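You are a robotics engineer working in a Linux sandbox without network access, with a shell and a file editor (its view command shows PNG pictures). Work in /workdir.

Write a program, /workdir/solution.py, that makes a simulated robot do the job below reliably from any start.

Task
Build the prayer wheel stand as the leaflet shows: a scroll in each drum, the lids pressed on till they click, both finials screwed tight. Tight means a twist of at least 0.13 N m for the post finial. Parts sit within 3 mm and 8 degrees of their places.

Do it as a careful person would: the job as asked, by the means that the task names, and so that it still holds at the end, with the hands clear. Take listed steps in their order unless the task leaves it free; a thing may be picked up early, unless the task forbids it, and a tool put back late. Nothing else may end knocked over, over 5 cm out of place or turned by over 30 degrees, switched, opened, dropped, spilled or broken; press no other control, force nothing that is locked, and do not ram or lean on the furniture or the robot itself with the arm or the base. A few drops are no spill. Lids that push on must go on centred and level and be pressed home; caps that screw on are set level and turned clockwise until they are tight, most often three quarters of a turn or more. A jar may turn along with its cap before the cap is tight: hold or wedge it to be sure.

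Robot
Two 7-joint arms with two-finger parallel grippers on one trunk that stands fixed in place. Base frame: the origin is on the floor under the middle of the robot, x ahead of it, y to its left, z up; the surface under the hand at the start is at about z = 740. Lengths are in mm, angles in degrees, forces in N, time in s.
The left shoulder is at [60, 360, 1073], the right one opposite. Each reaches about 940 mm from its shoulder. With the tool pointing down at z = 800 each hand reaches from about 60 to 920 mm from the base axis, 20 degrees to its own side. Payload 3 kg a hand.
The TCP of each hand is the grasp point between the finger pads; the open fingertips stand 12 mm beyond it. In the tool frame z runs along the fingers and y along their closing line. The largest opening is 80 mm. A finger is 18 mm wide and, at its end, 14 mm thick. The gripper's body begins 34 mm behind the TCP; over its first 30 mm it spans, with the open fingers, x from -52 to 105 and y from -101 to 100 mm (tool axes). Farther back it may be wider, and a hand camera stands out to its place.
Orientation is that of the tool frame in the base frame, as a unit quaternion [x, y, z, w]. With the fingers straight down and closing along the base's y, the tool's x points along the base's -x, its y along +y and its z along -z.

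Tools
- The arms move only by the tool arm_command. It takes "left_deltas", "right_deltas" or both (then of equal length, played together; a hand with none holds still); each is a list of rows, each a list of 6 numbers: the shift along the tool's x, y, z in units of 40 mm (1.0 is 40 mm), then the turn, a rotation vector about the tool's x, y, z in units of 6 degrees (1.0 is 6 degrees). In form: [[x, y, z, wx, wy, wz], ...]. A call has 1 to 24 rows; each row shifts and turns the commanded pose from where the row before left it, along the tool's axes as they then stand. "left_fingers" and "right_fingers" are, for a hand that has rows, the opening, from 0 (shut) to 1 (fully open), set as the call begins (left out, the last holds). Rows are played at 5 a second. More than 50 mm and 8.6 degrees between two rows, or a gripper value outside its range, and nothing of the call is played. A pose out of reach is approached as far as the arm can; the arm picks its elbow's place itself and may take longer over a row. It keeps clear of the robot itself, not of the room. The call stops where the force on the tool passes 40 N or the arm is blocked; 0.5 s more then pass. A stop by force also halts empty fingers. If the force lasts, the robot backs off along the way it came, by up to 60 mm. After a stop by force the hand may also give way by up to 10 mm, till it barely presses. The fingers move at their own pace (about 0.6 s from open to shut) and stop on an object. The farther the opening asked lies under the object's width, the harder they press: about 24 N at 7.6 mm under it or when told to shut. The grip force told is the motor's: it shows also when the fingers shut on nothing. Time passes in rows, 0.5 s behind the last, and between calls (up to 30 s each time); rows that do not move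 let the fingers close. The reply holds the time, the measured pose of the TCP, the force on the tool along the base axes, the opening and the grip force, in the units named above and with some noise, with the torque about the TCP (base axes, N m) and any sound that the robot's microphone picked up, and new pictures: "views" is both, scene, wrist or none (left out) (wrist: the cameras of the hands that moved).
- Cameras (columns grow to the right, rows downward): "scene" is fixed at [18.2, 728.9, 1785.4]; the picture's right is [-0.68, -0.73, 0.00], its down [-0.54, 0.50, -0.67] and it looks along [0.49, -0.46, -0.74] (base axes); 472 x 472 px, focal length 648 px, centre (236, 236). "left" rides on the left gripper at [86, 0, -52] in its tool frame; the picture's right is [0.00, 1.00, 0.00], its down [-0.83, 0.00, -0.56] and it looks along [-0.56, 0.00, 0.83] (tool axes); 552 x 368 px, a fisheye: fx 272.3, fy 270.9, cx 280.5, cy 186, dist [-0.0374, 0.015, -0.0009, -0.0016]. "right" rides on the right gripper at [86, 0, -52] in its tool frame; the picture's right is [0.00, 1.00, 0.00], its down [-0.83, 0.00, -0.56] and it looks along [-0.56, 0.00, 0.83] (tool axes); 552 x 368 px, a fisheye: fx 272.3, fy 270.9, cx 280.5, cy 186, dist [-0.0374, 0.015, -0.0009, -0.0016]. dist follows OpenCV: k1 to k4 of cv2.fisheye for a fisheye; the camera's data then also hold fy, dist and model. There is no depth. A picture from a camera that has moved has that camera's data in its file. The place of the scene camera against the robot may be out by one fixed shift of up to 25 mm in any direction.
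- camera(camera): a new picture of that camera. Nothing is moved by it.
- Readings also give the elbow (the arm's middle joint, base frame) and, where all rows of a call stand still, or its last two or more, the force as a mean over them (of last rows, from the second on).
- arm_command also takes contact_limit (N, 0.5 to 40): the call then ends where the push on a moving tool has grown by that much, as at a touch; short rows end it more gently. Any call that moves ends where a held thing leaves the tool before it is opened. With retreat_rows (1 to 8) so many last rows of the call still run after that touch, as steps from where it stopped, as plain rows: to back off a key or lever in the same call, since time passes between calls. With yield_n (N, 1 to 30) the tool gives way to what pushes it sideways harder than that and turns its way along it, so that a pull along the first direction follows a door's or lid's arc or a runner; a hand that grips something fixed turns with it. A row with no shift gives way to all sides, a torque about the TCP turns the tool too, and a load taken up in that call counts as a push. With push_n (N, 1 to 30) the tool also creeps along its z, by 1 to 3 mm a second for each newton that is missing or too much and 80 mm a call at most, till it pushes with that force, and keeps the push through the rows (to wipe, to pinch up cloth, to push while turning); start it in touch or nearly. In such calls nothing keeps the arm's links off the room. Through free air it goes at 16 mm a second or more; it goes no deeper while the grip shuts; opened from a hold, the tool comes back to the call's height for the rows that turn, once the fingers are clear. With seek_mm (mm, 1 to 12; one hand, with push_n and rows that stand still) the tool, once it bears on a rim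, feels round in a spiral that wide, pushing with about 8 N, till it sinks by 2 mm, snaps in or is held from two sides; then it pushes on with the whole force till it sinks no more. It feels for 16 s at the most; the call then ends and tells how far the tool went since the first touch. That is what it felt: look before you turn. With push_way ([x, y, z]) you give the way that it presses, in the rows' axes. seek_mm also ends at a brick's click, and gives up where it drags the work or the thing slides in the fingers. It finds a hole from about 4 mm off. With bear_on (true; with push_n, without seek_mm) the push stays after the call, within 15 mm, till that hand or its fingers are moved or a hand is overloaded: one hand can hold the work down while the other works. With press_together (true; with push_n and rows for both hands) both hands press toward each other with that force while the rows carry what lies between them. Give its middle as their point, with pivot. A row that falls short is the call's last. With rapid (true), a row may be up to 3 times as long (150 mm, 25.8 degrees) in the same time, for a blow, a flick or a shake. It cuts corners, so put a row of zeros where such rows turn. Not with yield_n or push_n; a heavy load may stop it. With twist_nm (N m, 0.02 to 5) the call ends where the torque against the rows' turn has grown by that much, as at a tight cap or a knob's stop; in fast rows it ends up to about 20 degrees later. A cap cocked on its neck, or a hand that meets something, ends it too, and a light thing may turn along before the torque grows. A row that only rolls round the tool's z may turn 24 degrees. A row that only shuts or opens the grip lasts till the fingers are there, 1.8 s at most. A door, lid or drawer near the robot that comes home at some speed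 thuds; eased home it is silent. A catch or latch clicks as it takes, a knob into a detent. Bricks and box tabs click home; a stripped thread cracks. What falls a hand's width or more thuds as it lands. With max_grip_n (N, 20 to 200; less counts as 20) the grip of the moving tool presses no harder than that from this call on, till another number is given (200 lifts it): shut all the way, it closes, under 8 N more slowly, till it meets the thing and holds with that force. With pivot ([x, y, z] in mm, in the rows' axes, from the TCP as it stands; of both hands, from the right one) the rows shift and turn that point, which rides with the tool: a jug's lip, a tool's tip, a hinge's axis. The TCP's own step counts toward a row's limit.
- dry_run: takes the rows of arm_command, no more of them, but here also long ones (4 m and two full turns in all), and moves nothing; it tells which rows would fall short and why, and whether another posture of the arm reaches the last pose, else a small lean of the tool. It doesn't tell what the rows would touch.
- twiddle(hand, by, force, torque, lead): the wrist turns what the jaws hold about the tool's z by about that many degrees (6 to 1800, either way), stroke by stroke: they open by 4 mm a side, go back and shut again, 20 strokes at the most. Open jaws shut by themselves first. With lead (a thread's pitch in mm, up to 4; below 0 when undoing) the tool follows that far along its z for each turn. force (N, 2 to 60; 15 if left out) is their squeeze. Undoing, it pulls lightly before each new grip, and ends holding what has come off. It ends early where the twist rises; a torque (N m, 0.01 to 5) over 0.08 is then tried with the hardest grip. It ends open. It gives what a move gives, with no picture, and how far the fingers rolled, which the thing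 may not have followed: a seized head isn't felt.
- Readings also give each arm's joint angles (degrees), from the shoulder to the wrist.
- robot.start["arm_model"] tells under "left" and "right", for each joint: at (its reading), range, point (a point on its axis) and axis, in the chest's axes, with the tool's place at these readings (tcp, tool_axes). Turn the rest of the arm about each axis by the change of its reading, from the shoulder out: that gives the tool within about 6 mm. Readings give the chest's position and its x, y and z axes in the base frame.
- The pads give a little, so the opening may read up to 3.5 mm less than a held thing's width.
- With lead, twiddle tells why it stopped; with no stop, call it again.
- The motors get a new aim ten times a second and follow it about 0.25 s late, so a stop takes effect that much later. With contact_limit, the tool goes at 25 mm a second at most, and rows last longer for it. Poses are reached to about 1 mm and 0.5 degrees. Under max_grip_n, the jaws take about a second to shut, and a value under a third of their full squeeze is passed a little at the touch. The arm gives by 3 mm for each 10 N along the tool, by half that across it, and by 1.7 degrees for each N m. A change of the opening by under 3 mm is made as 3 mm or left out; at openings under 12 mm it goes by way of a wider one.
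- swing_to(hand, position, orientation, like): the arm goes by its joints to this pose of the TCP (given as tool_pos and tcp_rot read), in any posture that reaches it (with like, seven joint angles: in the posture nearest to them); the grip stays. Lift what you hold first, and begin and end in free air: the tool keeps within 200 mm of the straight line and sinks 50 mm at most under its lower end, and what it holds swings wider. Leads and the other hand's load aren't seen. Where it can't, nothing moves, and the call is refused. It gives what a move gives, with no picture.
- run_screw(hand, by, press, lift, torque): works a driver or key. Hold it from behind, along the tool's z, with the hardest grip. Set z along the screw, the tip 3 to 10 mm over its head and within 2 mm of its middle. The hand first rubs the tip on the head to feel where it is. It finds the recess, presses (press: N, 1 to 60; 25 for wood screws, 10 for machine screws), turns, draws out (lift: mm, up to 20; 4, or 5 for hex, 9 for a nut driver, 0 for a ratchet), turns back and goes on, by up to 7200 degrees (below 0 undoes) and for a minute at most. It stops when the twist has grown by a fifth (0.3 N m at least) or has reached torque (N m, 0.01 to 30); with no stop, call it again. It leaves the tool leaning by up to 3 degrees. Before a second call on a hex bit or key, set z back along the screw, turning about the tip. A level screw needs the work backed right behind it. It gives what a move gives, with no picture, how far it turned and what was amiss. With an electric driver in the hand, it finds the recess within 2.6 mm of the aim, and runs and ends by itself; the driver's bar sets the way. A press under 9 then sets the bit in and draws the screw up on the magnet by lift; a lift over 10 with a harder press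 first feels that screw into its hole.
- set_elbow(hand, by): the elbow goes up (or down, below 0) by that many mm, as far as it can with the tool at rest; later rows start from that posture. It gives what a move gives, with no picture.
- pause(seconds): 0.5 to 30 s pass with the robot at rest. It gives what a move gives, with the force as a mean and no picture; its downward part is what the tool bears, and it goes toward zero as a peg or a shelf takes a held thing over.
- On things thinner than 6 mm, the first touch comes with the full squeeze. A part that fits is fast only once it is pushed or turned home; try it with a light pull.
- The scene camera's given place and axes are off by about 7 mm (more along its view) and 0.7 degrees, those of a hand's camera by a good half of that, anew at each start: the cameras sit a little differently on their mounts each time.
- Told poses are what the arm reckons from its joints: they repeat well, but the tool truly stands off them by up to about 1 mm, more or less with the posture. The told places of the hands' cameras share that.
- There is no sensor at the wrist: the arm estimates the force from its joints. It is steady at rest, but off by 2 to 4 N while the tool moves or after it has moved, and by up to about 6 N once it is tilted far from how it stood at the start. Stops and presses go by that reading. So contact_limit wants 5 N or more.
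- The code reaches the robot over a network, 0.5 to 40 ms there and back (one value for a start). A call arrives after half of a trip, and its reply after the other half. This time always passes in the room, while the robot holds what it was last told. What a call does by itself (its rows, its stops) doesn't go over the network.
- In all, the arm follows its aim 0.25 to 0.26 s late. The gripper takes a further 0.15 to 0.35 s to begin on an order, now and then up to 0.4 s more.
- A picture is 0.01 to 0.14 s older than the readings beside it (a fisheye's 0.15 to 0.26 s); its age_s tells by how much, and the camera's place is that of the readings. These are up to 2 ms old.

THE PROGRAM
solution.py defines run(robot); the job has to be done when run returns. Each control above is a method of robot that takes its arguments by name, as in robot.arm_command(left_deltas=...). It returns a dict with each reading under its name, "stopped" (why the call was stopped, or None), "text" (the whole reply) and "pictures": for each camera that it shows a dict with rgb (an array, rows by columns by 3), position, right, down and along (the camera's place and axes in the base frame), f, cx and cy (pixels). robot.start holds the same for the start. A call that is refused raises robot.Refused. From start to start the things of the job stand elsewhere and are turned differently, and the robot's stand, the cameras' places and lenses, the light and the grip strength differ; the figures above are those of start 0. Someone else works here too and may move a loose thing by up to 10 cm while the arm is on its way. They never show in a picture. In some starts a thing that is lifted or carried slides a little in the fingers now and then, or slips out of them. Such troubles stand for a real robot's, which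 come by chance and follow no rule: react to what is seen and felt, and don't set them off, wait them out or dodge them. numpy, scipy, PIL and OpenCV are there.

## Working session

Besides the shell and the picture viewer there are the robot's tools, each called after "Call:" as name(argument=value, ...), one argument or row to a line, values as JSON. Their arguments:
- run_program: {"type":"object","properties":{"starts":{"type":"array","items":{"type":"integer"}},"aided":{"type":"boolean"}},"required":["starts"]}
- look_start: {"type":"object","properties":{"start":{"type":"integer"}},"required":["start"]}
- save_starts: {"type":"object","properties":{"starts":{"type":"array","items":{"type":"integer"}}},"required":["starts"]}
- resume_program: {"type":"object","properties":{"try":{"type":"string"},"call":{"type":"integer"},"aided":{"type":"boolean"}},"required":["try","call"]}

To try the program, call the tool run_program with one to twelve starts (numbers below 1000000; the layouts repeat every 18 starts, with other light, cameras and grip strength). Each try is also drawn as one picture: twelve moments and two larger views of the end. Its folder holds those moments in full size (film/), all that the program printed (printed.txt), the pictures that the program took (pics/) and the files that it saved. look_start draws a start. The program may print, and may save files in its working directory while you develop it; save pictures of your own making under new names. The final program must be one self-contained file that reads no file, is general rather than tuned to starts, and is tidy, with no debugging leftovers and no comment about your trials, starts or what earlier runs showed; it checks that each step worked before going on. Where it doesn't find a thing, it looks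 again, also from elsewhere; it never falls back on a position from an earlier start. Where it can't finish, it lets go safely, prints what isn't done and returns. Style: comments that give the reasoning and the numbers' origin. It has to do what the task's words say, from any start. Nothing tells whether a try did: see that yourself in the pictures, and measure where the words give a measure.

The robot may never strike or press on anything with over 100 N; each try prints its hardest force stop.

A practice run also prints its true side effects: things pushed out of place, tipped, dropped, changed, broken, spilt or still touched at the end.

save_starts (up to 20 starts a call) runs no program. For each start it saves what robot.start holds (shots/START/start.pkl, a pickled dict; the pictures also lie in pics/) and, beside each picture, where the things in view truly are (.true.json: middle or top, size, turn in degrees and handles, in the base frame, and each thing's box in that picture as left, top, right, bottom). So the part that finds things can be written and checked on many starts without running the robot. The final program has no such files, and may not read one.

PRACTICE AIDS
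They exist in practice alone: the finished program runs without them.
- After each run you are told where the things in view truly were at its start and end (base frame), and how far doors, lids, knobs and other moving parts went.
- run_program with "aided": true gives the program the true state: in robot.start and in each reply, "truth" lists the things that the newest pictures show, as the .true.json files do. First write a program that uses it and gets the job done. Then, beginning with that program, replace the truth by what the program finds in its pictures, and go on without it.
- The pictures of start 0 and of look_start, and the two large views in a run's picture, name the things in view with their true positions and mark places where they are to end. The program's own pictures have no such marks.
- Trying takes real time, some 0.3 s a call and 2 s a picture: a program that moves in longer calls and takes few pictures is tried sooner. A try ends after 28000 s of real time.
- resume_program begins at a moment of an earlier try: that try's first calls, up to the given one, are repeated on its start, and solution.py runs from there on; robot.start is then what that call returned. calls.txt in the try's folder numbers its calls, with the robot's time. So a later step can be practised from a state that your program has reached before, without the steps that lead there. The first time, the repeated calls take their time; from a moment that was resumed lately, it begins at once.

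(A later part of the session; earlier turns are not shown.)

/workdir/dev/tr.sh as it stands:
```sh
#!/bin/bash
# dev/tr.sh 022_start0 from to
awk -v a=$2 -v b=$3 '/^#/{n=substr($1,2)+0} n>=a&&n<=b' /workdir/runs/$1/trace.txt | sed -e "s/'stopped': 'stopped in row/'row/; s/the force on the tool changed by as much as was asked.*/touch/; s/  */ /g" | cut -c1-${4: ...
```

```bash
cd /workdir; cat src/60_bench.py
```

```text
# ---------------------------------------------------------------- planning

LEANS = (0, -10, 10, -20, 20, -30, 30, -40, -50)  # beyond these the camera or the gripper's plug meets the table


@dataclass
class Grip:
    """A hand's hold on a part: the part's pose counted from the hand's, in the hand's axes."""
    hand: Hand
    kind: Kind
    hold: np.ndarray
    width: float
    opening: float

    def part_at(self, pose):
        return Part(self.kind, np.r_[pose[:3] + axes_of(pose) @ self.hold[:3], pose[3:] + self.hold[3:]])

    def pose_for(self, goal):
        pose = goal - np.r_[0, 0, 0, self.hold[3:]]
        pose[:3] -= axes_of(pose) @ self.hold[:3]
        return pose

    @property
    def firm(self):
        """The pads give by up to 3.5 mm."""
        return self.hand.opening > self.width - 5


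def solids(parts):
    return [solid for part in parts for solid in placed(part.kind.model, part.pose)]


def tip_depth(lean):
    """How far the fingers' lowest corner lies under the TCP."""
    return 12 * np.cos(np.radians(lean)) + 9.5 * abs(np.sin(np.radians(lean)))


def yaws_for(hand, point, yaw, step):
    """The yaws, in such steps from this one, that lie near the wrist's range; the easiest first."""
    easy = bearing(point - hand.shoulder) - 40 * hand.side
    return sorted(easy + wrap(yaw - easy + np.arange(0, 360, step)), key=lambda yaw: abs(yaw - easy))


@dataclass
class Pick:
    """A way to take a part. Along counts from the beam's middle; askew, a lying part is pinched anyhow."""
    part: Part
    hand: Hand
    yaw: float
    lean: float = 0.0
    along: float = 0.0
    askew: bool = False
    slack: float = 14.0  # how much wider than the part the fingers open

    @property
    def pose(self):
        """The pads' middle, 3 mm beyond the TCP, comes over the part's axis."""
        kind = self.part.kind
        yaw = self.yaw + wrap(self.part.pose[3] - self.yaw, 180) * (kind.long or self.part.lying and not self.askew)
        pose = make_pose(self.part.point((0.47 if self.askew else 0.39) * kind.size[2]) + self.along * heading(yaw),
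                         yaw, self.lean)
        pose[:3] -= 3 * tool_axes(pose)[:, 2]
        tips = max(1.5, self.part.width - 33) if self.part.lying else kind.tips  # the gripper's body passes over it
        return at_height(pose, self.part.floor + tips + tip_depth(self.lean))

    @property
    def opening(self):
        return min((self.part.kind.span if self.askew else self.part.width) + self.slack, 80)

    def grip(self, pose):
        """The pads turn the part their way and centre it, so its pose is written with the hand's yaw."""
        part = self.part
        lean = part.pose[4] * (-1) ** round((pose[3] - part.pose[3]) / 180)
        offset = (part.pose - pose)[:3] @ axes_of(pose) * [1, 0, 1]
        return Grip(self.hand, part.kind, np.r_[offset, 0, wrap(lean - pose[4]), -pose[5]], part.width, self.opening)


class Bench:
    """What is known to be on the table, and the plans that follow from it."""

    def __init__(self, hands):
        self.hands, self.table, self.done = hands, 740.0, 0
        self.stand = self.grid = self.room = None
        self.leaflet, self.loose, self.reserved = [], [], []

    @property
    def front(self):
        """The way across the base towards the robot."""
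        return -heading(wrap(self.stand[3] + 90, 180))

    def seat(self, kind, at):
        return Part(kind, shifted(self.stand, at * heading(self.stand[3]) + kind.seat * UP))

    @property
    def mounted(self):
        return [self.seat(*step) for step in STEPS[:self.done]]

    @property
    def missing(self):
        kinds = [kind for kind, _ in STEPS[self.done:]]
        for part in self.loose:
            kinds.remove(part.kind)
        return kinds

    @property
    def model(self):
        """The stand as far as it is built."""
        return STAND + [(shape, offset + [at, 0, kind.seat]) for kind, at in STEPS[:self.done] for shape, offset in kind.model]

    def blocks(self, without=None):
        if self.stand is None:
            return [block((600, 0), self.table + 50, 2000)]
        foot, yaw = self.stand[:3], self.stand[3]
        pins = [block(foot + at * heading(yaw), foot[2] + height, radius) for places, height, radius in
                ((AXLES, AXLE_TIP, 2.5), (POSTS, POST_TOP, 11), (POSTS, STUD_TIP, 2.7)) for at in places]
        parts = [part.block for part in self.mounted + self.loose if part is not without]
        return [block(foot, foot[2] + BASE_TOP, 0, (150, 45), yaw)] + pins + parts + self.leaflet

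    def screens(self, without=None):
        """The solids that may hide a part."""
        return placed(self.model, self.stand) + solids(part for part in self.loose if part is not without)

    def gap(self, hand, pose, opening, blocks):
        """The room that the hand has in this pose; little reach to spare counts as little room."""
        spare = 3 - strain(hand, pose) / 2
        if any((np.abs(pose - failed) < [40, 40, 150, 30, 5, 5]).all() for failed in hand.failed):
            spare = min(spare, 0.8)
        return spare if spare < 0 else min(spare, clearance(hand, pose, opening, np.array(blocks), self.table))

    def mounting_yaw(self, hand, seat):
        """The gripper's wide body has to lie across the base, or it would meet the posts."""
        pose = Pick(seat, hand, 0).pose
        return next((yaw for yaw in yaws_for(hand, pose[:3], seat.pose[3], 180)
                     if strain(hand, make_pose(pose[:3], yaw)) <= 0), None)

    def mounter(self, kind, at):
        """A hand that reaches this place, and its yaw there."""
        for hand in self.hands:
            if (yaw := self.mounting_yaw(hand, self.seat(kind, at))) is not None:
                return hand, yaw
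        raise Trouble("the base is out of reach")

    def picks(self, part, hands, leans, least):
        """Yields free ways to take the part, the plainest first."""
        blocks = self.blocks(part)
        for askew, lean, hand in product((False, True)[:1 + part.lying], leans, hands):
            any_yaw = askew or not (part.lying or part.kind.long)
            along = 136 * -np.sign(lean) if part.kind.long else 0  # a hand leans outwards, or it would meet the beam
            best, widest = None, least
            for yaw in yaws_for(hand, part.middle, part.pose[3], 5 if any_yaw else 180):
                pick = Pick(part, hand, yaw, lean, along, askew, 14 if least > 2 else 7)
                gap = self.gap(hand, pick.pose, pick.opening, blocks)
                if gap >= least and not any_yaw:
                    yield pick
                elif gap >= widest:
                    best, widest = pick, gap
                    if gap > 12:
                        break
            if best:
                yield best

    def spots(self, part):
        """Places on the table, far from other things and from its edge, yet near the part and the stand."""
        grid, room = self.grid[::5, ::5].reshape(-1, 3), self.room[::5, ::5].ravel()
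        free = gaps(grid, np.array(self.blocks(part) + self.reserved)).min(1) - part.kind.size[1]
        way = np.linalg.norm(grid - part.middle, axis=1) + np.linalg.norm(grid - self.stand[:3], axis=1)
        usable = (free > 20) & (room > 50)
        merits = (np.minimum(free, 80) + np.minimum(room, 130) - 0.15 * way)[usable]
        grid = grid[usable]
        while len(grid):
            spot = grid[merits.argmax()]
            yield spot
            apart = np.linalg.norm(grid - spot, axis=1) > 35
            grid, merits = grid[apart], merits[apart]

    def landings(self, grip, part, lean, spots):
        """Ways to set a held part down with the hand at this lean: the hand's pose, and the part as it will rest."""
        hand, kind, blocks = grip.hand, grip.kind, self.blocks(part)
        tilt = lean + grip.hold[4]
        for spot in spots:
            for yaw in yaws_for(hand, spot, self.stand[3], 30):
                goal = make_pose(spot + kind.foot_height(tilt) * UP, yaw, tilt)
                pose = grip.pose_for(goal)
                pose[2] = max(pose[2], self.table + 1 + tip_depth(lean))
                rest = kind.settled(goal, self.table)
                if self.gap(hand, pose, grip.opening, blocks) >= 8 and self.fits(rest, blocks):
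                    yield pose, rest
                    if not (rest.lying or kind.long):
                        break

    def room_at(self, points):
        cells = np.round((points - self.grid[0, 0])[:, :2] / 2).astype(int)
        return self.room[tuple(np.clip(cells, 0, np.array(self.room.shape) - 1).T)].min()

    def fits(self, part, blocks):
        return self.room_at(part.hull) > 20 and gaps(part.hull, np.array(blocks + self.reserved)).min() > 12

    def plan(self, part, relays, least):
        """The next pick, and where to set the part down, if it can be mounted after so many set-downs.

        A part is set down to pass it to the other hand, to get it out of a corner, or to stand it up."""
        if relays == 0:
            seat = self.seat(*STEPS[self.done])
            hands = [hand for hand in self.hands if not part.lying and self.mounting_yaw(hand, seat) is not None]
            return next(((pick, None) for pick in self.picks(part, hands, [0], least)), None)
        righting = part.lying and (relays == 1 or abs(part.pose[4]) > 150)  # upside down, it takes two turns
        spots = list(islice(self.spots(part), 60))
        for pick in self.picks(part, self.hands, (30, -50, 20, -40) if righting else LEANS, least):
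            grip = pick.grip(pick.pose)
            # The wrist can't turn a lying part quite upright, but far enough for it to fall onto its foot.
            lean = np.clip(-grip.hold[4], min(LEANS), max(LEANS)) if righting else pick.lean
            if righting and (pick.askew or relays == 1 and abs(lean + grip.hold[4]) > part.kind.rights):
                continue
            for pose, rest in self.landings(grip, part, lean, spots):
                if self.later(part, rest).plan(rest, relays - 1, 10):
                    return pick, pose
        return None

    def later(self, part, rest):
        """The bench when the part's turn has come, with the part resting so."""
        bench = copy(self)
        bench.done = [kind for kind, _ in STEPS].index(part.kind, self.done)
        kinds = [kind for kind, _ in STEPS[bench.done:]]
        bench.loose = [rest] + [other for other in self.loose if other is not part and other.kind in kinds]
        return bench

    def reserve(self, shift):
        """Keeps the way free for such a shift of the base, and tells which parts are in it."""
        self.reserved = [block(self.stand[:3] + share * shift, self.table + BASE_TOP, 0, (150, 45), self.stand[3])
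                         for share in (0.25, 0.5, 0.75, 1)]
        return [part for part in self.loose if gaps(part.hull, np.array(self.reserved)).min() < 8]

    def freeing_shift(self):
        """If the base alone keeps the hands from a part behind it: a shift of the base that lets one through."""
        def walled_in(part, shift):
            bench = copy(self)
            bench.stand, bench.loose = shifted(self.stand, shift), []
            return not any(bench.picks(part, self.hands, LEANS, 3))

        def possible(shift):
            bench = copy(self)
            return (self.room_at(self.seat(BEAM, 0).hull + shift) > 50
                    and all(bench.first_move([part], 1, 3) for part in bench.reserve(shift)))

        shifts = [far * heading(bearing(self.front) + angle) for far in (70, 110) for angle in (0, -45, 45, -90, 90)]
        return next((shift for part in self.loose if walled_in(part, 0) for shift in shifts
                     if not walled_in(part, shift) and possible(shift)), None)

    def first_move(self, parts, fewest, least):
        """The first move of the plan with the fewest set-downs, for any of these parts."""
        return next(filter(None, (self.plan(part, relays, least) for relays in range(fewest, 3) for part in parts)), None)

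    def next_move(self):
        """The pick and set-down that the present step needs next; no set-down means mounting."""
        kind = STEPS[self.done][0]
        parts, others = ([part for part in self.loose if (part.kind is kind) == own] for own in (True, False))
        perched = [part for part in self.loose if part.floor > self.table + 6]
        # The stand grows as it is built, so what it would wall in is taken out beforehand.
        trapped = [part for part in others if not any(self.later(part, part).picks(part, self.hands, LEANS, 6))]
        near = [other for other in others if any(np.linalg.norm(other.middle - part.middle) < 130 for part in parts)]
        for choice in ((perched, 1, 3), (perched, 1, 1), (trapped, 1, 3), (parts, 0, 3), (near, 1, 3),
                       (parts, 0, 1), (parts, 0, 0.3)):
            if move := self.first_move(*choice):
                return move
        raise Trouble(f"no {kind.name} can be taken")

    def route(self, hand, goal, opening, grip):
        """Up, across and down, as low as is safe: a part that slips out should not fall far.

        The fingers may open or shut on the way, so nothing may pass between them either."""
        blocks = np.array(self.blocks() + [block((600, 0), self.table + 50, 2000)])  # parts may have been moved
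        for height in range(800, 1021, 10):
            start, end = (at_height(pose, max(pose[2], height)) for pose in (hand.aim, goal))
            count = int(np.linalg.norm((end - start)[:3]) / 20 + np.abs(end - start)[3:].sum() / 6) + 2
            if all(clearance(hand, pose, (0, opening / 2, opening), blocks, self.table) > 10
                   and not (grip and gaps(grip.part_at(pose).hull, blocks).min() < 10)
                   for pose in np.linspace(start, end, count)):
                return [start, end, goal]
        raise Trouble(f"the {hand.name} hand has no free way")
```

```bash
cd /workdir; cat src/70_job.py src/90_main.py; cat build.sh; cat dev/wrap.py
```

```text
# ---------------------------------------------------------------- the job

# Where the hands look from, as (x, y, z, yaw, lean). These views cover what the arms can reach, differ
# in height and slant as the calibration needs, and keep over the posts and before the leaflet.
SURVEY = {"right": [(590, -130, 990, 0, 0), (700, -100, 960, 90, 0), (700, -330, 930, 90, 0), (620, -330, 900, 45, -30),
                    (600, -200, 970, 0, 0), (600, -380, 950, 0, 0), (600, -280, 890, 0, 25), (620, -200, 930, -75, 0),
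                    (600, -280, 890, 0, -30)],
          "left": [(590, 130, 990, 0, 0), (700, 300, 960, -90, 0), (720, 540, 930, -90, 0), (640, 560, 900, -45, -30),
                   (600, 400, 970, 0, 0), (600, 600, 950, 0, 0), (600, 480, 890, 0, 25), (620, 420, 930, 75, 0),
                   (600, 480, 890, 0, -30)]}
WORKSPACE = (340, -560), (1060, 840)
# A hand waits here, out of the other's way, with these joint angles; they keep the elbow over the arm.
PARK, PARK_JOINTS = (600, 600, 980), [-24, 15, 0, 117, 0, 48, -24]


class Job:
    def __init__(self, robot):
        self.robot = robot
        self.hands = [Hand(robot, name) for name in ("left", "right")]
        self.bench = Bench(self.hands)
        self.grip = self.first_view = self.scene = None
        self.surveys = 0

    # Moving

    def go(self, hand, goal, opening=None):
        """Each leg is a call of its own, so that no corner is cut."""
        route = self.bench.route(hand, goal, max(hand.opening, opening or 0), self.grip)
        for pose, step, fingers in zip(route, (25, 40, 20), (None, opening, None)):
            if np.abs(pose - hand.aim).max() > 1 or fingers:
                hand.move(pose, step=step, opening=fingers)
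            if self.grip and self.grip.hand is hand and not self.grip.firm:
                raise Trouble(f"the {self.grip.kind.name} has slipped out")

    def park(self, hand):
        goal = make_pose(np.multiply(PARK, (1, hand.side, 1)), 0)
        if np.abs(hand.aim - goal).max() > 10:
            self.go(hand, goal)
        if abs(hand.joints[2]) > 25:
            hand.follow(self.robot.swing_to(hand=hand.name, position=goal[:3].tolist(), like=PARK_JOINTS,
                                            orientation=Rotation.from_matrix(tool_axes(goal)).as_quat().tolist()))

    def travel(self, hand, goal, opening=None):
        """The arms work one at a time. An upper arm that has twisted round loses reach, so it is set right first."""
        self.park(self.hands[hand is self.hands[0]])
        if abs(hand.joints[2]) > 60 and not self.grip:
            self.park(hand)
        self.go(hand, goal, opening)

    # Looking

    def view_from(self, hand, pose):
        """A picture from this pose, or from as much nearer to the shoulder as reach and clearance ask."""
        poses = (shifted(pose, share * (hand.shoulder - pose[:3])) for share in np.arange(0, 0.6, 0.02))
        blocks = self.bench.blocks()
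        self.travel(hand, next((pose for pose in poses if self.bench.gap(hand, pose, 80, blocks) > 12), hand.aim), 80)
        return hand.look()

    def survey(self):
        """Finds everything anew. Each survey looks from other places than the one before."""
        bench, views, tables = self.bench, [], []
        shift = min(self.surveys, 1) * 45 * heading(137.5 * self.surveys)
        self.surveys += 1
        if self.surveys > 25:
            raise Trouble("more searching is of no use")
        for hand in reversed(self.hands):
            own = [self.view_from(hand, shifted(make_pose(spot[:3], *spot[3:]), shift)) for spot in SURVEY[hand.name]]
            if bench.stand is None:
                hand.mount, table = calibrate(own)
                tables.append(table)
            views += own
        bench.table = np.mean(tables or bench.table)
        self.scene = scene = TableMap(views, bench.table, *WORKSPACE)
        stand = scene.stand(bench.model, bench.stand)
        if stand is None:
            raise Trouble("the base is not seen")
        bench.stand, bench.leaflet, bench.loose, bench.reserved = stand, bench.leaflet or scene.leaflet(), [], []
        bench.loose = scene.parts(bench.missing, bench.blocks())
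        bench.grid, bench.room = scene.grid, scene.room([one for one in bench.blocks() if one[5] < 200])

    def search(self, hand, point):
        """Looks round a place for parts that are not where they were, and all over the table if need be."""
        bench, easy = self.bench, yaws_for(hand, point, 0, 1)[0]
        yaws = sorted(easy + np.array([-110, 0, 110]), reverse=hand.aim[3] > easy)
        views = [self.view_from(hand, make_pose(at_height(point, bench.table + 140), yaw)) for yaw in yaws]
        bench.loose += TableMap(views, bench.table, point - 180, point + 180).parts(bench.missing, bench.blocks())
        if bench.missing:
            self.survey()

    def find_fallen(self):
        """What the last survey did not find standing on the table is sought once in all other postures."""
        scene, self.scene = self.scene, None
        for kind in self.bench.missing if scene else ():
            if part := scene.fallen(kind, self.bench):
                self.bench.loose.append(part)

    def locate_stand(self, views, *placed_parts):
        """The base is loose and slides at 3 N, so it is measured anew whenever it matters.

        Past a held part only one end of it may show, which tells its place but hardly its turn."""
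        bench, grip = self.bench, self.grip
        held = [grip.part_at(shifted(view.pose, side * axes_of(view.pose)[:, 1]))  # widened, to keep its edges out
                for view in views for side in (-2.5, 2.5) if grip]
        screens = solids([*bench.mounted, *bench.loose, *placed_parts, *held])
        near, far = (fit(views, STAND, bench.stand, ways(bench.stand, span, span, 0, turning), screens)
                     for span, turning in ((3, 0.2 if grip else 1.5), (20, 7)))
        pose, share = far if far[1] > near[1] + 0.12 else near
        if share < 0.42:  # it shows half of its edges or more; chance gives about a third
            raise Trouble("the base is not where it was")
        bench.stand = pose

    def watch_grip(self, view):
        """A part may slide down or swing between the pads; one picture tells that, but not much finer."""
        grip = self.grip
        part = grip.part_at(view.pose)
        swing = grip.part_at(view.pose + [0, 0, 0, 0, 3, 0]).pose - part.pose
        pose, share = fit([view], grip.kind.model, part.pose, np.vstack([ways(part.pose, 0, 0.5, 12), swing]))
        change = pose - part.pose
        if share > 0.45 and (abs(change[2]) > 1.5 or abs(change[4]) > (0.5 if grip.kind.long else 4)):
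            grip.hold += np.r_[change[:3] @ axes_of(view.pose), change[3:]]

    def seated(self, hand, kind, at):
        """Whether the part is seen in its place: from the front, where the whole stand shows, or from above."""
        bench, seat = self.bench, self.bench.seat(kind, at)
        height = bench.table + max(STUD_TIP, kind.seat + kind.size[2]) + 30
        for point, yaw in (((seat.pose + bench.stand)[:3] / 2, bearing(-bench.front)),
                           (seat.pose[:3], bench.mounting_yaw(hand, seat))):
            view = self.view_from(hand, make_pose(at_height(point, height), yaw))
            self.locate_stand([view], seat)
            seat = bench.seat(kind, at)
            part = measure([view], seat, 1, bench.screens(), rise=3)
            # A ring's height shows poorly from above, but its drum's will tell.
            if part and (kind is RING or abs(part.pose[2] - seat.pose[2]) < 3):
                return True
        return False

    # Handling

    def take(self, pick):
        """Takes the part; False if it was not there, and the plan has to be made anew."""
        bench, hand, part = self.bench, pick.hand, pick.part
        self.travel(hand, shifted(pick.pose, 50 * UP), pick.opening)
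        views = [hand.look()]
        if seen := measure(views, part, 8, bench.screens(part)):
            moved, part.pose = np.abs(seen.pose - part.pose).max() > 2.5, seen.pose
            if upside_down(views[0], part):
                part.pose = make_pose(part.point(part.kind.size[2]), pick.yaw, 180)
                return False
            if moved and bench.gap(hand, pick.pose, pick.opening, bench.blocks(part)) < 1.5:
                return False
            hand.move(shifted(pick.pose, 45 * UP))
            hand.lower(pick.pose)
            if hand.pose[2] < pick.pose[2] + 3:
                hand.fingers(0)
            else:
                hand.failed.append(pick.pose)
        bench.loose.remove(part)
        grip = pick.grip(hand.pose)
        if not (seen and grip.firm and hand.opening < pick.opening - 2):
            hand.fingers(pick.opening)
            self.search(hand, part.middle)
            return False
        self.grip, self.first_view = grip, views[0]
        return True

    def gauge_grip(self):
        """How the part sits in the hand, while the table still gives its height."""
        grip = self.grip
        view, pose = grip.hand.look(), grip.part_at(grip.hand.pose).pose
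        pose = refine([self.first_view, view], grip.kind.model, pose, ways(pose, 2, 1, 0.7, grip.kind.long))[0]
        pose = refine([view], grip.kind.model, pose, ways(pose, 1, 1, 0, grip.kind.long))[0]
        grip.hold = np.r_[(pose - view.pose)[:3] @ axes_of(view.pose), (pose - view.pose)[3:]]

    def let_go(self):
        grip, self.grip = self.grip, None
        grip.hand.fingers(np.clip(grip.hand.opening + 9, grip.opening - 4, 80))

    def set_down(self, pose):
        grip = self.grip
        self.travel(grip.hand, shifted(pose, 25 * UP))
        grip.hand.lower(pose)
        self.bench.loose.append(grip.kind.settled(grip.part_at(grip.hand.pose).pose, self.bench.table))
        self.let_go()

    def shift_base(self, shift):
        """Clears the base's new place, and carries it there by its middle axle, on which it hangs level."""
        bench = self.bench
        for _ in range(12):
            if not (move := bench.first_move(bench.reserve(shift), 1, 3)):
                break
            if self.take(move[0]):
                self.set_down(move[1])
        if bench.reserve(shift):
            raise Trouble("there is no room to shift the base")
        hand, yaw = bench.mounter(RING, 0.0)
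        self.locate_stand([self.view_from(hand, make_pose(bench.stand[:3] + (STUD_TIP + 30) * UP, bearing(-bench.front)))])
        hold = make_pose(bench.stand[:3] + AXLE_TIP * UP, yaw)
        self.travel(hand, shifted(hold, 30 * UP), 24)
        hand.lower(hold)
        hand.fingers(0)
        hand.play([shifted(hold, 7 * UP), shifted(hold, 7 * UP + shift), shifted(hold, shift)], step=4, contact_limit=15)
        hand.fingers(24)
        bench.stand = shifted(bench.stand, (hand.pose - hold)[:3] * [1, 1, 0])
        self.survey()

    def fetch(self):
        """Ends with the next part held from straight above, by a hand that reaches its place."""
        for _ in range(16):
            self.find_fallen()
            pick, landing = self.bench.next_move()
            if self.take(pick):
                if landing is None:
                    return self.gauge_grip()
                self.set_down(landing)
        raise Trouble("it does not get into the hand")

    def thread(self, at):
        """Lowers the held part over its pin, as far as its seat or the gripper allows."""
        bench, grip = self.bench, self.grip
        hand, kind = grip.hand, grip.kind
        yaw = bench.mounting_yaw(hand, bench.seat(kind, at))

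        def over(height):
            seat = bench.seat(kind, at).pose
            return grip.pose_for(make_pose(seat[:3] + (height - kind.seat) * UP, yaw + wrap(seat[3] - yaw, 180)))

        def level():
            return grip.part_at(hand.pose).pose[2] - bench.stand[2]

        for _ in range(3):
            # From straight above the pins hide each other, and the beam hides the base.
            aside = 60 * bench.front - 80 * kind.long * heading(yaw)
            self.travel(hand, shifted(over(kind.pin + 30), aside))
            views = [hand.look()]
            self.watch_grip(views[0])
            self.locate_stand(views)
            self.travel(hand, over(kind.pin + 26))
            hand.lower(over(kind.pin + 6))
            views.append(hand.look())
            self.watch_grip(views[1])
            self.locate_stand(views)
            hand.move(over(kind.pin + 4))
            blocks = bench.blocks()
            lowest = next(height for height in np.arange(kind.seat, kind.pin + 4)
                          if clearance(hand, over(height), grip.opening, np.array(blocks), bench.table) > 1.1)
            hand.lower(over(lowest - 1))
            home = lowest + (7.5 if kind is FINIAL else 3.5)  # a finial stays up on its thread, by 6 mm
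            if level() > home:
                hand.push(6, seek_mm=4 if level() > kind.pin - 4 else 2)  # once on its pin, it has little play
                hand.lower(at_height(hand.aim, min(hand.aim[2], over(lowest - 1)[2])))
            if not grip.firm:
                break
            if level() < home:
                return
        raise Trouble(f"the {kind.name} does not go over its pin")

    def press_lid(self, hand):
        """Lids take up to about 25 N. One that was home already bears the last push without a sound."""
        for force in (12, 18, 24, 30, 35):
            if hand.push(force):
                return

    def screw_finial(self, hand):
        """The thread has a pitch of 1 mm and takes six turns. The wrist's reading runs about 0.04 N m
        ahead of the twist that stays in the thread, so the last stroke asks for well over 0.13."""
        for torque, strokes in ((0.17, (1080,) * 4), (0.22, (40,))):
            for by in strokes:
                hand.follow(self.robot.twiddle(hand=hand.name, by=by, force=20, torque=torque, lead=1.0))
                if hand.reply["stopped"]:
                    break
            if torque < 0.2 and "twist" not in (hand.reply["stopped"] or ""):
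                raise Trouble("the finial does not get tight")

    def grip_in_place(self, hand, kind, at):
        seat = self.bench.seat(kind, at)
        pick = Pick(seat, hand, self.bench.mounting_yaw(hand, seat))
        self.travel(hand, shifted(pick.pose, 50 * UP), pick.opening)
        hand.lower(pick.pose)
        hand.fingers(0)
        self.grip = pick.grip(pick.pose)
        if not self.grip.firm:
            raise Trouble(f"the {kind.name} is not between the fingers")

    def put_away(self):
        """Sets down what is held, on a free spot of the table."""
        if grip := self.grip:
            if grip.firm:
                part = grip.part_at(grip.hand.pose)
                for pose, _ in self.bench.landings(grip, part, grip.hand.aim[4], self.bench.spots(part)):
                    return self.set_down(pose)
            self.let_go()

    def do_step(self, kind, at, again):
        bench = self.bench
        if again or bench.stand is None:
            self.put_away()
            self.survey()
        if bench.done == 0 and (shift := bench.freeing_shift()) is not None:
            self.shift_base(shift)
        hand, _ = bench.mounter(kind, at)
        if again and kind in bench.missing and self.seated(hand, kind, at):
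            if kind not in (LID, FINIAL):
                return
            self.grip_in_place(hand, kind, at)
        else:
            self.fetch()
            self.thread(at)
        hand = self.grip.hand
        if kind is LID:
            self.press_lid(hand)
        if kind is FINIAL:
            self.screw_finial(hand)
        self.let_go()
        if not self.seated(hand, kind, at):
            raise Trouble(f"the {kind.name} is not seen in its place")

    def build(self):
        bench, failures = self.bench, 0
        while bench.done < len(STEPS) and failures < 5:
            kind, at = STEPS[bench.done]
            try:
                self.do_step(kind, at, failures > 0)
            except (Trouble, self.robot.Refused) as trouble:
                failures += 1
                print(f"Trouble with the {kind.name}: {trouble}.")
            else:
                bench.done, failures = bench.done + 1, 0
                print(f"Mounted the {kind.name}.")

    def finish(self):
        for action in (self.put_away, *(partial(self.park, hand) for hand in self.hands),
                       *(partial(self.go, hand, hand.home) for hand in self.hands)):
            try:
                action()
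            except (Trouble, self.robot.Refused) as trouble:
                print(f"While clearing the hands: {trouble}.")
        rest = [kind.name for kind, _ in STEPS[self.bench.done:]]
        print("Not mounted: " + ", ".join(rest) + "." if rest else "The stand is built.")


def run(robot):
    job = Job(robot)
    try:
        job.build()
    finally:
        job.finish()
#!/bin/bash
# ./build.sh            final program;  ./build.sh full|survey   with the dev wrapper
cd /workdir; cat src/*.py > solution.py
if [ -n "$1" ]; then cat dev/wrap.py >> solution.py; echo "MODE='$1'" >> solution.py; fi
python3 -c "exec(open('solution.py').read())" && wc -l solution.py


# ======== dev wrapper
import pickle,time,traceback
np.set_printoptions(suppress=True,linewidth=200,precision=1)
LOG=[]; CALLS=[0]; TAG=['']
KIND={'shell bearing ring':RING,'blue prayer drum':DRUMS[0],'red prayer drum':DRUMS[1],'green prayer drum':DRUMS[2],'mantra scroll':SCROLL,'drum lid':LID,'top beam':BEAM,'post finial':FINIAL}
def F(a,n=1): return '['+' '.join(f'{x:.{n}f}' for x in a)+']'
_print=print; TR=[]
def T(*a): TR.append(' '.join(map(str,a)))
def P(*a): T(f'#{CALLS[0]:<4d}',*a)
def print(*a):
    P('>>',*a)
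    if not a[0].startswith('Mounted'): _print(f'#{CALLS[0]}',a[0][:150])
class Proxy:
    def __init__(s,r): s.r=r; s.start=r.start; s.Refused=r.Refused
    def __getattr__(s,n):
        f=getattr(s.r,n)
        def g(**k):
            CALLS[0]+=1; r=f(**k); h='left' if 'left_deltas' in k or k.get('hand')=='left' else 'right'
            if r['stopped'] or r.get('heard') or 'push_n' in k or n in('twiddle','swing_to'):
                P('   ',n,{a:b for a,b in k.items() if 'deltas' not in a},F(r[h+'_tool_pos']),'F',F(r[h+'_force']),'op',r[h+'_opening'],{a:str(b)[:110] for a,b in r.items() if b and not a.startswith(('left','right','chest')) and a not in('pictures','text','truth','time') and 'stopped in' not in a})
            return r
        return g
_look=Hand.look
def look(s):
    v=_look(s); p=dict(v.picture); p['rgb']=cv2.imencode('.webp',np.asarray(p['rgb'],np.uint8),[cv2.IMWRITE_WEBP_QUALITY,97])[1]
    v.idx=len(LOG); v.truth=s.reply.get('truth',[]); j=JOB[0]
    LOG.append(dict(call=CALLS[0],tag=TAG[0],hand=s.name,pic=p,pose=v.pose,opening=v.opening,truth=v.truth,mount=s.mount,done=j.bench.done,stand=j.bench.stand,hold=j.grip and j.grip.hold.copy(),kind=j.grip and j.grip.kind.name,loose=[(q.kind.name,q.pose.copy()) for q in j.bench.loose])); return v
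Hand.look=look
def terr(view,part):
    c=[np.array(t['centre'])-part.middle for t in getattr(view,'truth',[]) if KIND.get(t['name']) is part.kind]
    return 'true-est '+F(min(c,key=np.linalg.norm)) if c else ''
def traced(name,before=None,after=None):
    f=getattr(Job,name)
    def g(s,*a,**k):
        old=TAG[0]; TAG[0]=name; b=before(s,*a) if before else None
        try: r=f(s,*a,**k)
        finally: TAG[0]=old
        if after: after(s,r,b,*a)
        return r
    setattr(Job,name,g)
traced('survey',None,lambda s,r,b:P('survey: table',round(s.bench.table,2),'stand',F(s.bench.stand[:4]),'leaf',F(s.bench.leaflet[0][:4]) if s.bench.leaflet else None,'missing',[k.name for k in s.bench.missing],'mounts',[F(h.mount,2) for h in s.hands]))
traced('search',lambda s,h,p:P('SEARCH',F(p)),lambda s,r,b,h,p:P('  near:',[(q.kind.name,F(q.pose,0)) for q in s.bench.loose if np.linalg.norm(q.middle-p)<200],'missing',[k.name for k in s.bench.missing]))
traced('take',lambda s,k:P('take',k.part.kind.name,F(k.part.pose[:5]),k.hand.name,F(k.pose[3:5],0),k.along or '','t',round(k.hand.reply['time'])),lambda s,r,b,k:P('  taken' if r else '  NOT TAKEN','op',k.hand.opening,'miss',F((k.hand.pose-k.pose)[:4]),'j',F(k.hand.joints,0)))
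traced('shift_base',lambda s,d:P('SHIFT BASE',F(d)))
traced('set_down',None,lambda s,r,b,p:P('  set down',F(p),'as',F(s.bench.loose[-1].pose[:5])))
traced('gauge_grip',lambda s:s.grip.hold.copy(),lambda s,r,b:P('  hold',F(s.grip.hold),'change',F(s.grip.hold-b)))
traced('watch_grip',lambda s,v:s.grip.hold.copy(),lambda s,r,b,v:P('  held',terr(v,s.grip.part_at(v.pose)),'SLID '+F(s.grip.hold-b) if np.any(s.grip.hold!=b) else ''))
traced('locate_stand',lambda s,v,*a:s.bench.stand.copy(),lambda s,r,b,v,*a:P('  stand',F(s.bench.stand[:4],2),'change',F((s.bench.stand-b)[:4]),[t['centre'] for t in v[-1].truth if 'base' in t['name']] or ''))
traced('thread',None,lambda s,r,b,at:P('  threaded: off seat',F((s.grip.part_at(s.grip.hand.pose).pose-s.bench.seat(s.grip.kind,at).pose)[:4]),'F',s.grip.hand.reply[s.grip.hand.name+'_force']))
traced('seated',None,lambda s,r,b,h,k,at:P('  seated' if r else '  NOT SEATED'))
_fit=fit; LAST=[0]
def fit(*a,**k):
    r=_fit(*a,**k); LAST[0]=r
    if TAG[0] in('locate_stand','watch_grip'): T(f'         ({TAG[0]} share {r[1]:.2f} d{F((r[0]-a[2])[:5])} pic {a[0][-1].idx})')
    return r
_measure=measure
def measure(views,part,span,screens=(),rise=0):
    r=_measure(views,part,span,screens,rise)
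    if TAG[0] in('take','seated'):
        q=Part(part.kind,LAST[0][0]); P('  measure pic',views[0].idx,'ok' if r else 'NONE',f'share {LAST[0][1]:.2f} cov {covered(views,q):.2f}','d',F((q.pose-part.pose)[:4]),terr(views[0],q))
    return r
_screw=Job.screw_finial
def screw(s,hand):
    _screw(s,hand)
    if MODE=='undo':
        for tq in (0.13,0.15,0.17,0.19,0.21):
            hand.follow(s.robot.twiddle(hand=hand.name,by=-10,force=20,torque=tq))
            if not hand.reply['stopped']: break
        P('UNDO came loose at',tq); _screw(s,hand)
Job.screw_finial=screw
JOB=[None]; DROPS={}
_thread=Job.thread
def thread(s,at):
    b,g=s.bench,s.grip
    if MODE=='drop' and not DROPS:
        dice=np.random.default_rng(int(abs(b.stand[0]*1000+b.stand[1]*77))); DROPS[-1]=0
        for lo,hi in ((0,3),(3,6),(6,9),(9,12),(13,15)): DROPS[int(dice.integers(lo,hi))]=(dice.choice([20,35,45,52,58]),dice.uniform(-40,40))
    if b.done in DROPS:
        across,along=DROPS.pop(b.done); yaw=b.mounting_yaw(g.hand,b.seat(g.kind,at)); at2=np.clip(at+along,-125,125)
        goal=g.pose_for(make_pose(b.stand[:3]+at2*heading(b.stand[3])+across*b.front+(g.kind.pin+30)*UP,yaw))
        s.travel(g.hand,shifted(goal,40*b.front)); g.hand.play([goal],opening=g.opening,rest=4); s.grip=None
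        P('DROP',g.kind.name,round(at2),across,g.hand.reply.get('heard')); raise Trouble('dropped on purpose')
    return _thread(s,at)
Job.thread=thread
_fallen=TableMap.fallen
def fallen(s,kind,bench):
    r=_fallen(s,kind,bench); T_=[t for v in s.views for t in v.truth if KIND.get(t['name']) is kind and not any(np.linalg.norm(q.middle-t['centre'])<5 for q in bench.loose+bench.mounted)]
    P('FALLEN',kind.name,r and (F(r.middle,0),F(r.pose[3:5],0),round(r.share,2),round(r.floor-bench.table)),'truth',{(tuple(t['centre']),t['tilt']) for t in T_},'pics',s.views[0].idx); return r
TableMap.fallen=fallen
_ud=upside_down
def upside_down(v,p):
    r=_ud(v,p)
    if r: P('UPSIDE DOWN pic',v.idx)
    return r
def mess(job,robot):
    b=job.bench; job.survey(); dice=np.random.default_rng(int(abs(b.stand[0]*1000+b.stand[1]*77))); built=b.stand[0]>725 or b.stand[1]>225
    if built:
        for kind,at in STEPS[:6]: job.do_step(kind,at,False); b.done+=1
    kinds=[SCROLL,LID,SCROLL,LID,LID] if built else [DRUMS[0],RING,DRUMS[1],SCROLL,LID,DRUMS[2],RING]
    spots=dice.permutation(np.linspace(-130,130,len(kinds)))
    for kind,at in zip(kinds,spots):
        try:
            hand,yaw=b.mounter(kind,at)
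            for _ in range(3):
                pick=next((k for p in b.loose if p.kind is kind and not p.lying for k in b.picks(p,[hand],[0],3)),None)
                if pick is None or job.take(pick): break
            if not job.grip: continue
            g=job.grip; across=dice.choice([15,30,45,52,58]); goal=g.pose_for(make_pose(b.stand[:3]+at*heading(b.stand[3])+across*b.front+146*UP,yaw))
            job.travel(hand,shifted(goal,40*b.front)); hand.play([goal],opening=g.opening,rest=4,views='wrist'); job.grip=None
            P('DROP',kind.name,round(at),across,hand.reply.get('heard'))
        except Trouble as e: P('Trouble',e); job.grip=None
    P('MESS survey from pic',len(LOG)); job.survey(); job.finish()
def dump():
    j=JOB[0]; pickle.dump(dict(log=LOG,mounts={h.name:h.mount for h in j.hands},table=j.bench.table),open('log2.pkl','wb'))
def run(robot):
    job=JOB[0]=Job(Proxy(robot)); t0=time.time()
    try:
        if MODE=='survey': job.survey()
        elif MODE=='mess': mess(job,robot)
        else:
            try: job.build()
            finally: job.finish()
    finally:
        dump(); P('real',round(time.time()-t0),'s; pics',len(LOG)); open('trace.txt','w').write('\n'.join(TR)+'\n')
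```

```bash
cd /workdir; ./build.sh; dev/tr.sh 028_start17 266 300 | cut -c1-260; cat dev/show.py | head -40
```

```text
1494 solution.py
#266 stand [700.70 100.55 740.66 -90.02] change [-0.7 0.4 0.0 0.1] [[700.0, 100.0, 805.0]]
#266 measure pic 83 NONE share 0.14 cov 0.02 d [1.5 -0.8 -0.4 0.0] true-est [-162.2 53.3 -29.2]
 (locate_stand share 0.74 d[0.0 -0.5 0.0 -0.1 0.0] pic 84)
 (locate_stand share 0.73 d[0.0 -0.4 0.0 -0.1 0.0] pic 84)
#268 stand [700.70 100.08 740.66 -90.13] change [0.0 -0.5 0.0 -0.1] [[700.0, 100.0, 805.0]]
#268 measure pic 84 NONE share 0.15 cov 0.00 d [-0.8 -0.5 4.0 0.0] true-est [-159.9 53.4 -33.7]
#268 NOT SEATED
#268 FALLEN red drum ('[541 154 766]', '[-170 89]', np.float64(0.74), -1) truth {((540.0, 153.0, 767.0), 90)} pics 65
#268 take red drum [516.0 149.3 766.0 -170.2 89.2] left [-170 20] t 554
#271 measure pic 85 ok share 0.53 cov 0.92 d [-2.3 -0.1 0.0 -0.4] true-est [1.6 -0.3 0.6]
#274 taken op 53.1 miss [0.3 0.5 0.5 -0.1] j [15 33 6 119 9 46 -158]
#278 arm_command {'contact_limit': 7} [795.1 387.1 785.6] F [0.9 3.2 -0.5] op 53.1 {'row 6 (left hand): the arm was blocked (forearm on something outside); the commanded pose is now th', 'hardest pres
#279 set down [790.3 390.2 771.0 -150.1 -50.0 0.0] as [795.5 387.1 740.7 -149.7 0.0]
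#279 take red drum [795.5 387.1 740.7 -149.7 0.0] left [-40 0] t 605
#283 measure pic 86 NONE share 0.50 cov 1.00 d [-4.2 -2.9 0.0 0.0] true-est [-1.3 -0.2 -0.7]
#284 SEARCH [795.5 387.1 765.7]
#290 near: [('scroll', '[657 430 741 0 0 0]'), ('scroll', '[760 516 741 0 0 0]'), ('red drum', '[791 384 741 0 0 0]')] missing []
#290 NOT TAKEN op 80.0 miss [0.8 -0.1 95.1 111.6] j [30 58 -48 76 43 65 50]
#290 take red drum [790.8 384.5 740.7 0.0 0.0] left [-40 0] t 628
#292 measure pic 90 NONE share 0.47 cov 1.00 d [0.5 -0.2 0.0 0.0] true-est [-1.3 -0.3 -0.7]
#293 SEARCH [790.8 384.5 765.7]
#299 near: [('scroll', '[657 430 741 0 0 0]'), ('scroll', '[760 516 741 0 0 0]'), ('red drum', '[791 384 741 0 0 0]')] missing []
#299 NOT TAKEN op 80.0 miss [0.5 -0.1 95.3 112.0] j [31 57 -48 78 43 64 50]
#299 take red drum [790.8 384.3 740.7 0.0 0.0] left [-40 0] t 648
exec(open('/workdir/dev/lib.py').read())
# show.py run i j k ... : pictures with the believed stand, held part and loose parts drawn in
def drawn(v,scale=1.45):
    im=np.clip(cv2.resize(v.rgb,None,fx=scale,fy=scale,interpolation=cv2.INTER_CUBIC),0,255).astype(np.uint8); l=v.log
    if l['stand'] is not None and DRAW:
        B=bench_at(l); held=[]
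        if l['hold'] is not None: held=[Grip(None,ALLK[l['kind']] if 'kind' in l else STEPS[B.done][0],l['hold'],0,0).part_at(v.pose)]
        for m,p,sc,c in [(STAND,B.stand,solids(B.mounted+B.loose+held),(0,255,255))]+[(q.kind.model,q.pose,(),(0,255,0)) for q in held+B.loose]:
            pts,_=visible_edges(v,m,p,sc)
            for x in (v.project(pts) if len(pts) else []): cv2.circle(im,tuple(np.int32(((x+.5)*scale-.5)*16)),13,c,-1,cv2.LINE_AA,4)
    cv2.putText(im,f"{l['call']} {l['tag']}",(5,20),0,0.6,(255,255,255),2); return im
DRAW=not os.environ.get('NODRAW')
if __name__=='__main__':
    ims=[]
    for a in sys.argv[1:]:
        if 'start' in a: V,D=load2(a)
        else: ims.append(drawn(V[int(a)],1.45 if len(sys.argv)<8 else 1))
    sheet(ims,2 if len(sys.argv)<8 else 3)
```

```bash
cd /workdir; grep -n "^#278" runs/028_start17/trace.txt; grep -i -E "hardest|force stop" runs/028_start17/printed.txt | head; python3 dev/show.py 028_start17 85 86 87 90
```

```text
138:#278      arm_command {'contact_limit': 7} [795.1 387.1 785.6] F [0.9 3.2 -0.5] op 53.1 {'stopped': 'stopped in row 6 (left hand): the arm was blocked (forearm on something outside); the commanded pose is now th', 'hardest press of base, trunk or arm so far': '58 N', 'stops so far': '1'}
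```

View /workdir/dev/m.png

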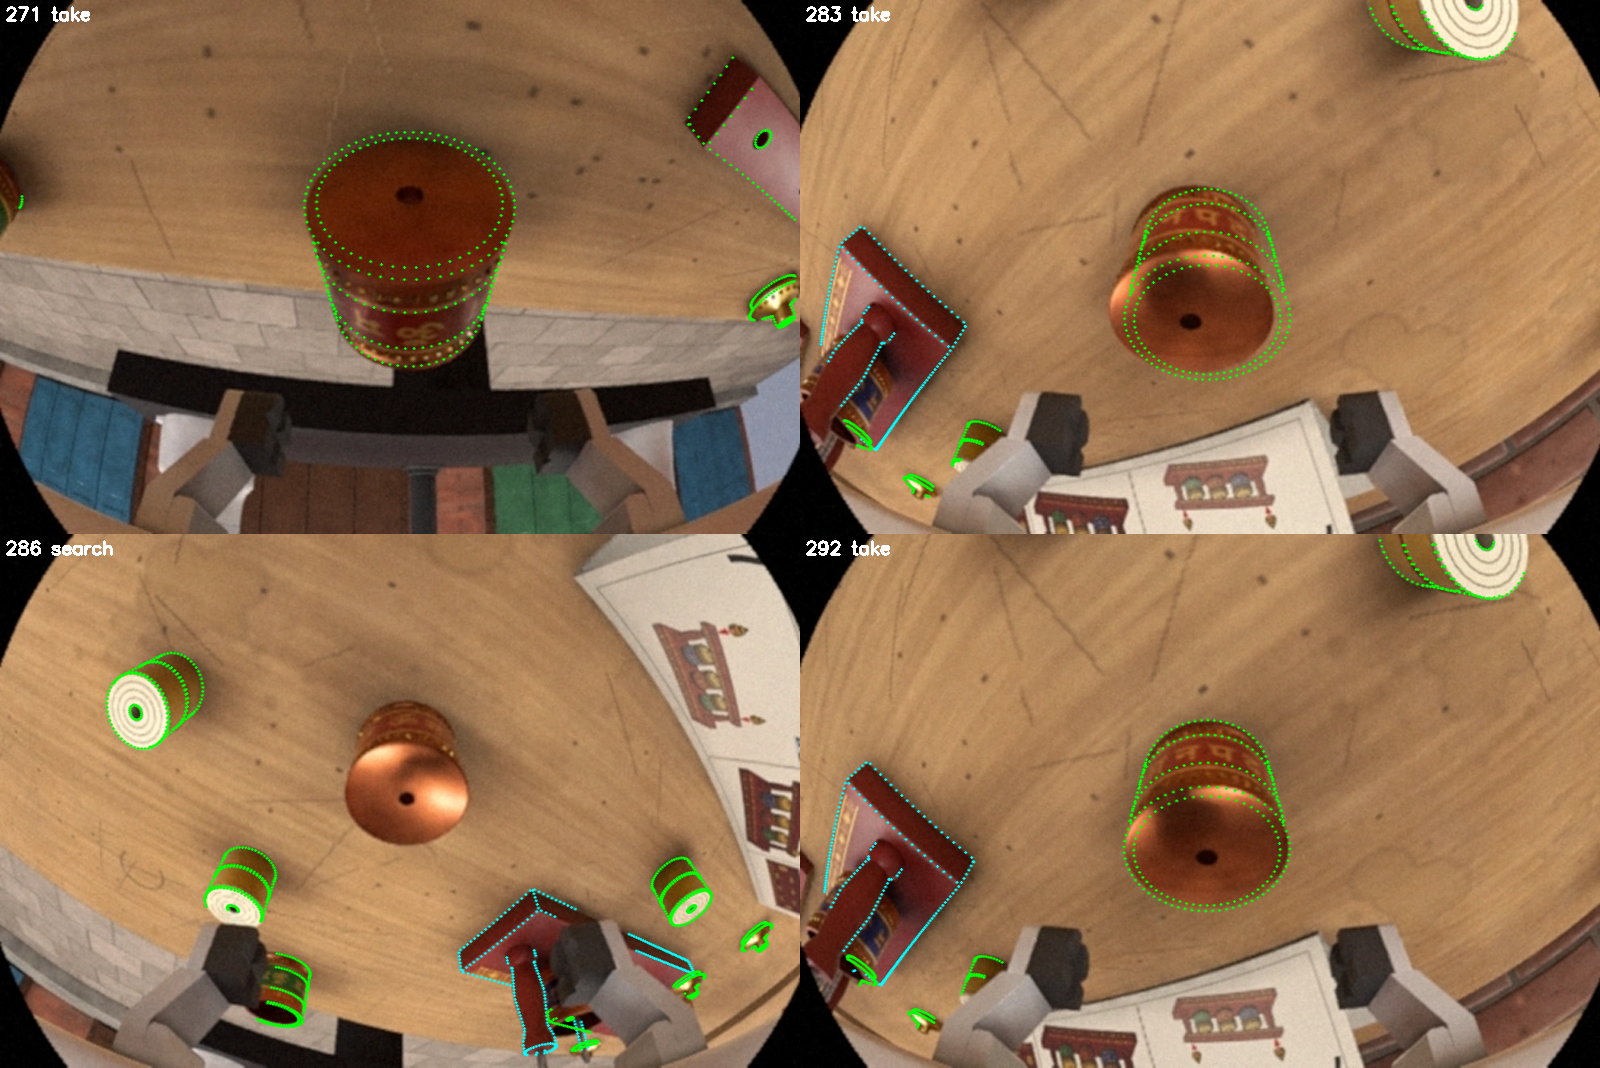

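```bash
cd /workdir; grep -n "blocked" runs/02[3-8]*/trace.txt | cut -c1-330; ls runs/028_start17; sed -n 276,282p runs/028_start17/calls.txt | cut -c1-600; tail -30 runs/028_start17/printed.txt | cut -c1-300
```

```text
runs/027_start11/trace.txt:272:#519      arm_command {'contact_limit': 7} [684.9 541.2 783.7] F [1.6 1.0 2.3] op 39.2 {'stopped': 'stopped in row 4 (left hand): the arm was blocked (forearm on something outside); the commanded pose is now th', 'hardest press of base, trunk or arm so far': '43 N', 'stops so far': '1'}
runs/027_start11/trace.txt:285:#545      arm_command {'contact_limit': 7} [683.2 546.4 770.8] F [1.0 0.5 2.1] op 39.2 {'stopped': 'stopped in row 6 (left hand): the arm was blocked (forearm on something outside); the commanded pose is now th', 'hardest press of base, trunk or arm so far': '43 N', 'stops so far': '2'}
runs/028_start17/trace.txt:138:#278      arm_command {'contact_limit': 7} [795.1 387.1 785.6] F [0.9 3.2 -0.5] op 53.1 {'stopped': 'stopped in row 6 (left hand): the arm was blocked (forearm on something outside); the commanded pose is now th', 'hardest press of base, trunk or arm so far': '58 N', 'stops so far': '1'}
calls.txt
film
film.png
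log2.pkl
pics
printed.txt
solution.py
trace.txt
276 599.6 s arm_command
277 601.0 s arm_command
278 602.8 s arm_command
279 604.9 s arm_command
280 606.2 s arm_command
281 607.0 s arm_command
282 611.7 s arm_command
#98 Trouble with the ring: dropped on purpose.
#223 Trouble with the red drum: dropped on purpose.
#615 Trouble with the red drum: it does not get into the hand.
#1288 Trouble with the red drum: it does not get into the hand.
#1595 Trouble with the red drum: more searching is of no use.
#1595 Trouble with the red drum: more searching is of no use.
#1600 Not mounted: red drum, green drum, scroll, scroll, scroll, lid, lid, lid, beam, finial, finial.
```

```bash
cd /workdir; grep -h "set down.* -50.0 0.0\] as" runs/02[3-8]*/trace.txt | awk '{print $4,$5,$6,$7}' | tr -d '[' | sort -n | column -c 200; cat dev/lib.py | head -50
```

```text
import glob,pickle,sys,time,os
exec(''.join(open(f).read() for f in sorted(glob.glob('/workdir/src/[0-8]*.py'))))
np.set_printoptions(suppress=True,linewidth=160,precision=2)
SETS={int(d.split('start')[1]):d for d in glob.glob('/workdir/runs/00[89]_start*')}
MOUNTS=pickle.load(open('/workdir/dev/mounts.pkl','rb')) if os.path.exists('/workdir/dev/mounts.pkl') else {}
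KIND={'shell bearing ring':RING,'blue prayer drum':DRUMS[0],'red prayer drum':DRUMS[1],'green prayer drum':DRUMS[2],'mantra scroll':SCROLL,'drum lid':LID,'top beam':BEAM,'post finial':FINIAL}
def toview(l,mount):
    tag,h,pic,r=l
    A=Rotation.from_quat(r[h+'_tcp_rot']).as_matrix()
    y,p,ro=Rotation.from_matrix(A@FINGERS_DOWN).as_euler('ZYX',degrees=True)
    v=View(pic,mount,make_pose(r[h+'_tool_pos'],y,-p,ro),r[h+'_opening']); v.tag=tag; v.hand=h; v.truth=r.get('truth',[]); return v
def load(s,start=None):
    L=pickle.load(open((SETS[s] if isinstance(s,int) else '/workdir/runs/'+s)+'/log.pkl','rb'))
    start=s if isinstance(s,int) else int(s.split('start')[1])
    T={}
    for l in L:
        for t in l[3].get('truth',[]): T[(t['name'],tuple(t['centre']))]=t
    return [toview(l,MOUNTS.get((start,l[1]),np.zeros(7))) for l in L],list(T.values())
def sheet(ims,nc,name='dev/m.png'):
    ims=[np.clip(i,0,255).astype(np.uint8) for i in ims]
    ims=[np.dstack([i]*3) if i.ndim==2 else i for i in ims]
    while len(ims)%nc: ims.append(ims[0]*0)
    cv2.imwrite('/workdir/'+name,np.vstack([np.hstack(ims[i:i+nc]) for i in range(0,len(ims),nc)])[...,::-1])
def overlay(v,model,pose,size=70,scale=5,screens=(),centre=None,draw=True):
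    pts,n=visible_edges(v,model,pose,screens); px=v.project(pts)
    c=centre if centre is not None else ((px.max(0)+px.min(0))/2 if len(px) else v.centre)
    if size is None: size=max(20,(px.max(0)-px.min(0)).max()*0.62); scale=180/size
    N=int(round(2*size*scale)); M=np.array([[scale,0,N/2-c[0]*scale],[0,scale,N/2-c[1]*scale]])
    im=np.clip(cv2.warpAffine(np.float32(v.rgb),M,(N,N),flags=cv2.INTER_CUBIC),0,255).astype(np.uint8)
    if draw:
        for p in px: cv2.circle(im,tuple(np.int32((M@[*p,1])*16)),18,(0,255,255),-1,cv2.LINE_AA,4)
    return im
O=np.zeros(3)
class Lazy:
    def __init__(s,D): s.D=D; s.log=D['log']
    def __len__(s): return len(s.log)
    def __getitem__(s,i):
        if isinstance(i,slice): return [s[k] for k in range(len(s))[i]]
        l=s.log[i]; p=dict(l['pic']); p['rgb']=cv2.imdecode(p['rgb'],1); v=View(p,s.D['mounts'][l['hand']],l['pose'],l['opening'])
        v.tag,v.hand,v.truth,v.log,v.idx=l['tag'],l['hand'],l['truth'],l,i; return v
    def tagged(s,*tags): return (s[i] for i,l in enumerate(s.log) if l['tag'] in tags)
def load2(d):
    D=pickle.load(open('/workdir/runs/'+d+'/log2.pkl','rb')); return Lazy(D),D
class FakeHand(Hand):
    def __init__(s,n):
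        s.name=n; s.side=1 if n=='left' else -1; s.shoulder=np.array([60.,360.*s.side,1073.]); s.aim=make_pose((600,600*s.side,980),0); s.failed=[]
ALLK={k.name:k for k,_ in STEPS}
def bench_at(l,table=740.3):
    B=Bench([FakeHand('left'),FakeHand('right')]); B.table=table; B.stand=l['stand']; B.done=l['done']; B.loose=[Part(ALLK[n],p) for n,p in l['loose']]; return Bbash: column: command not found
```

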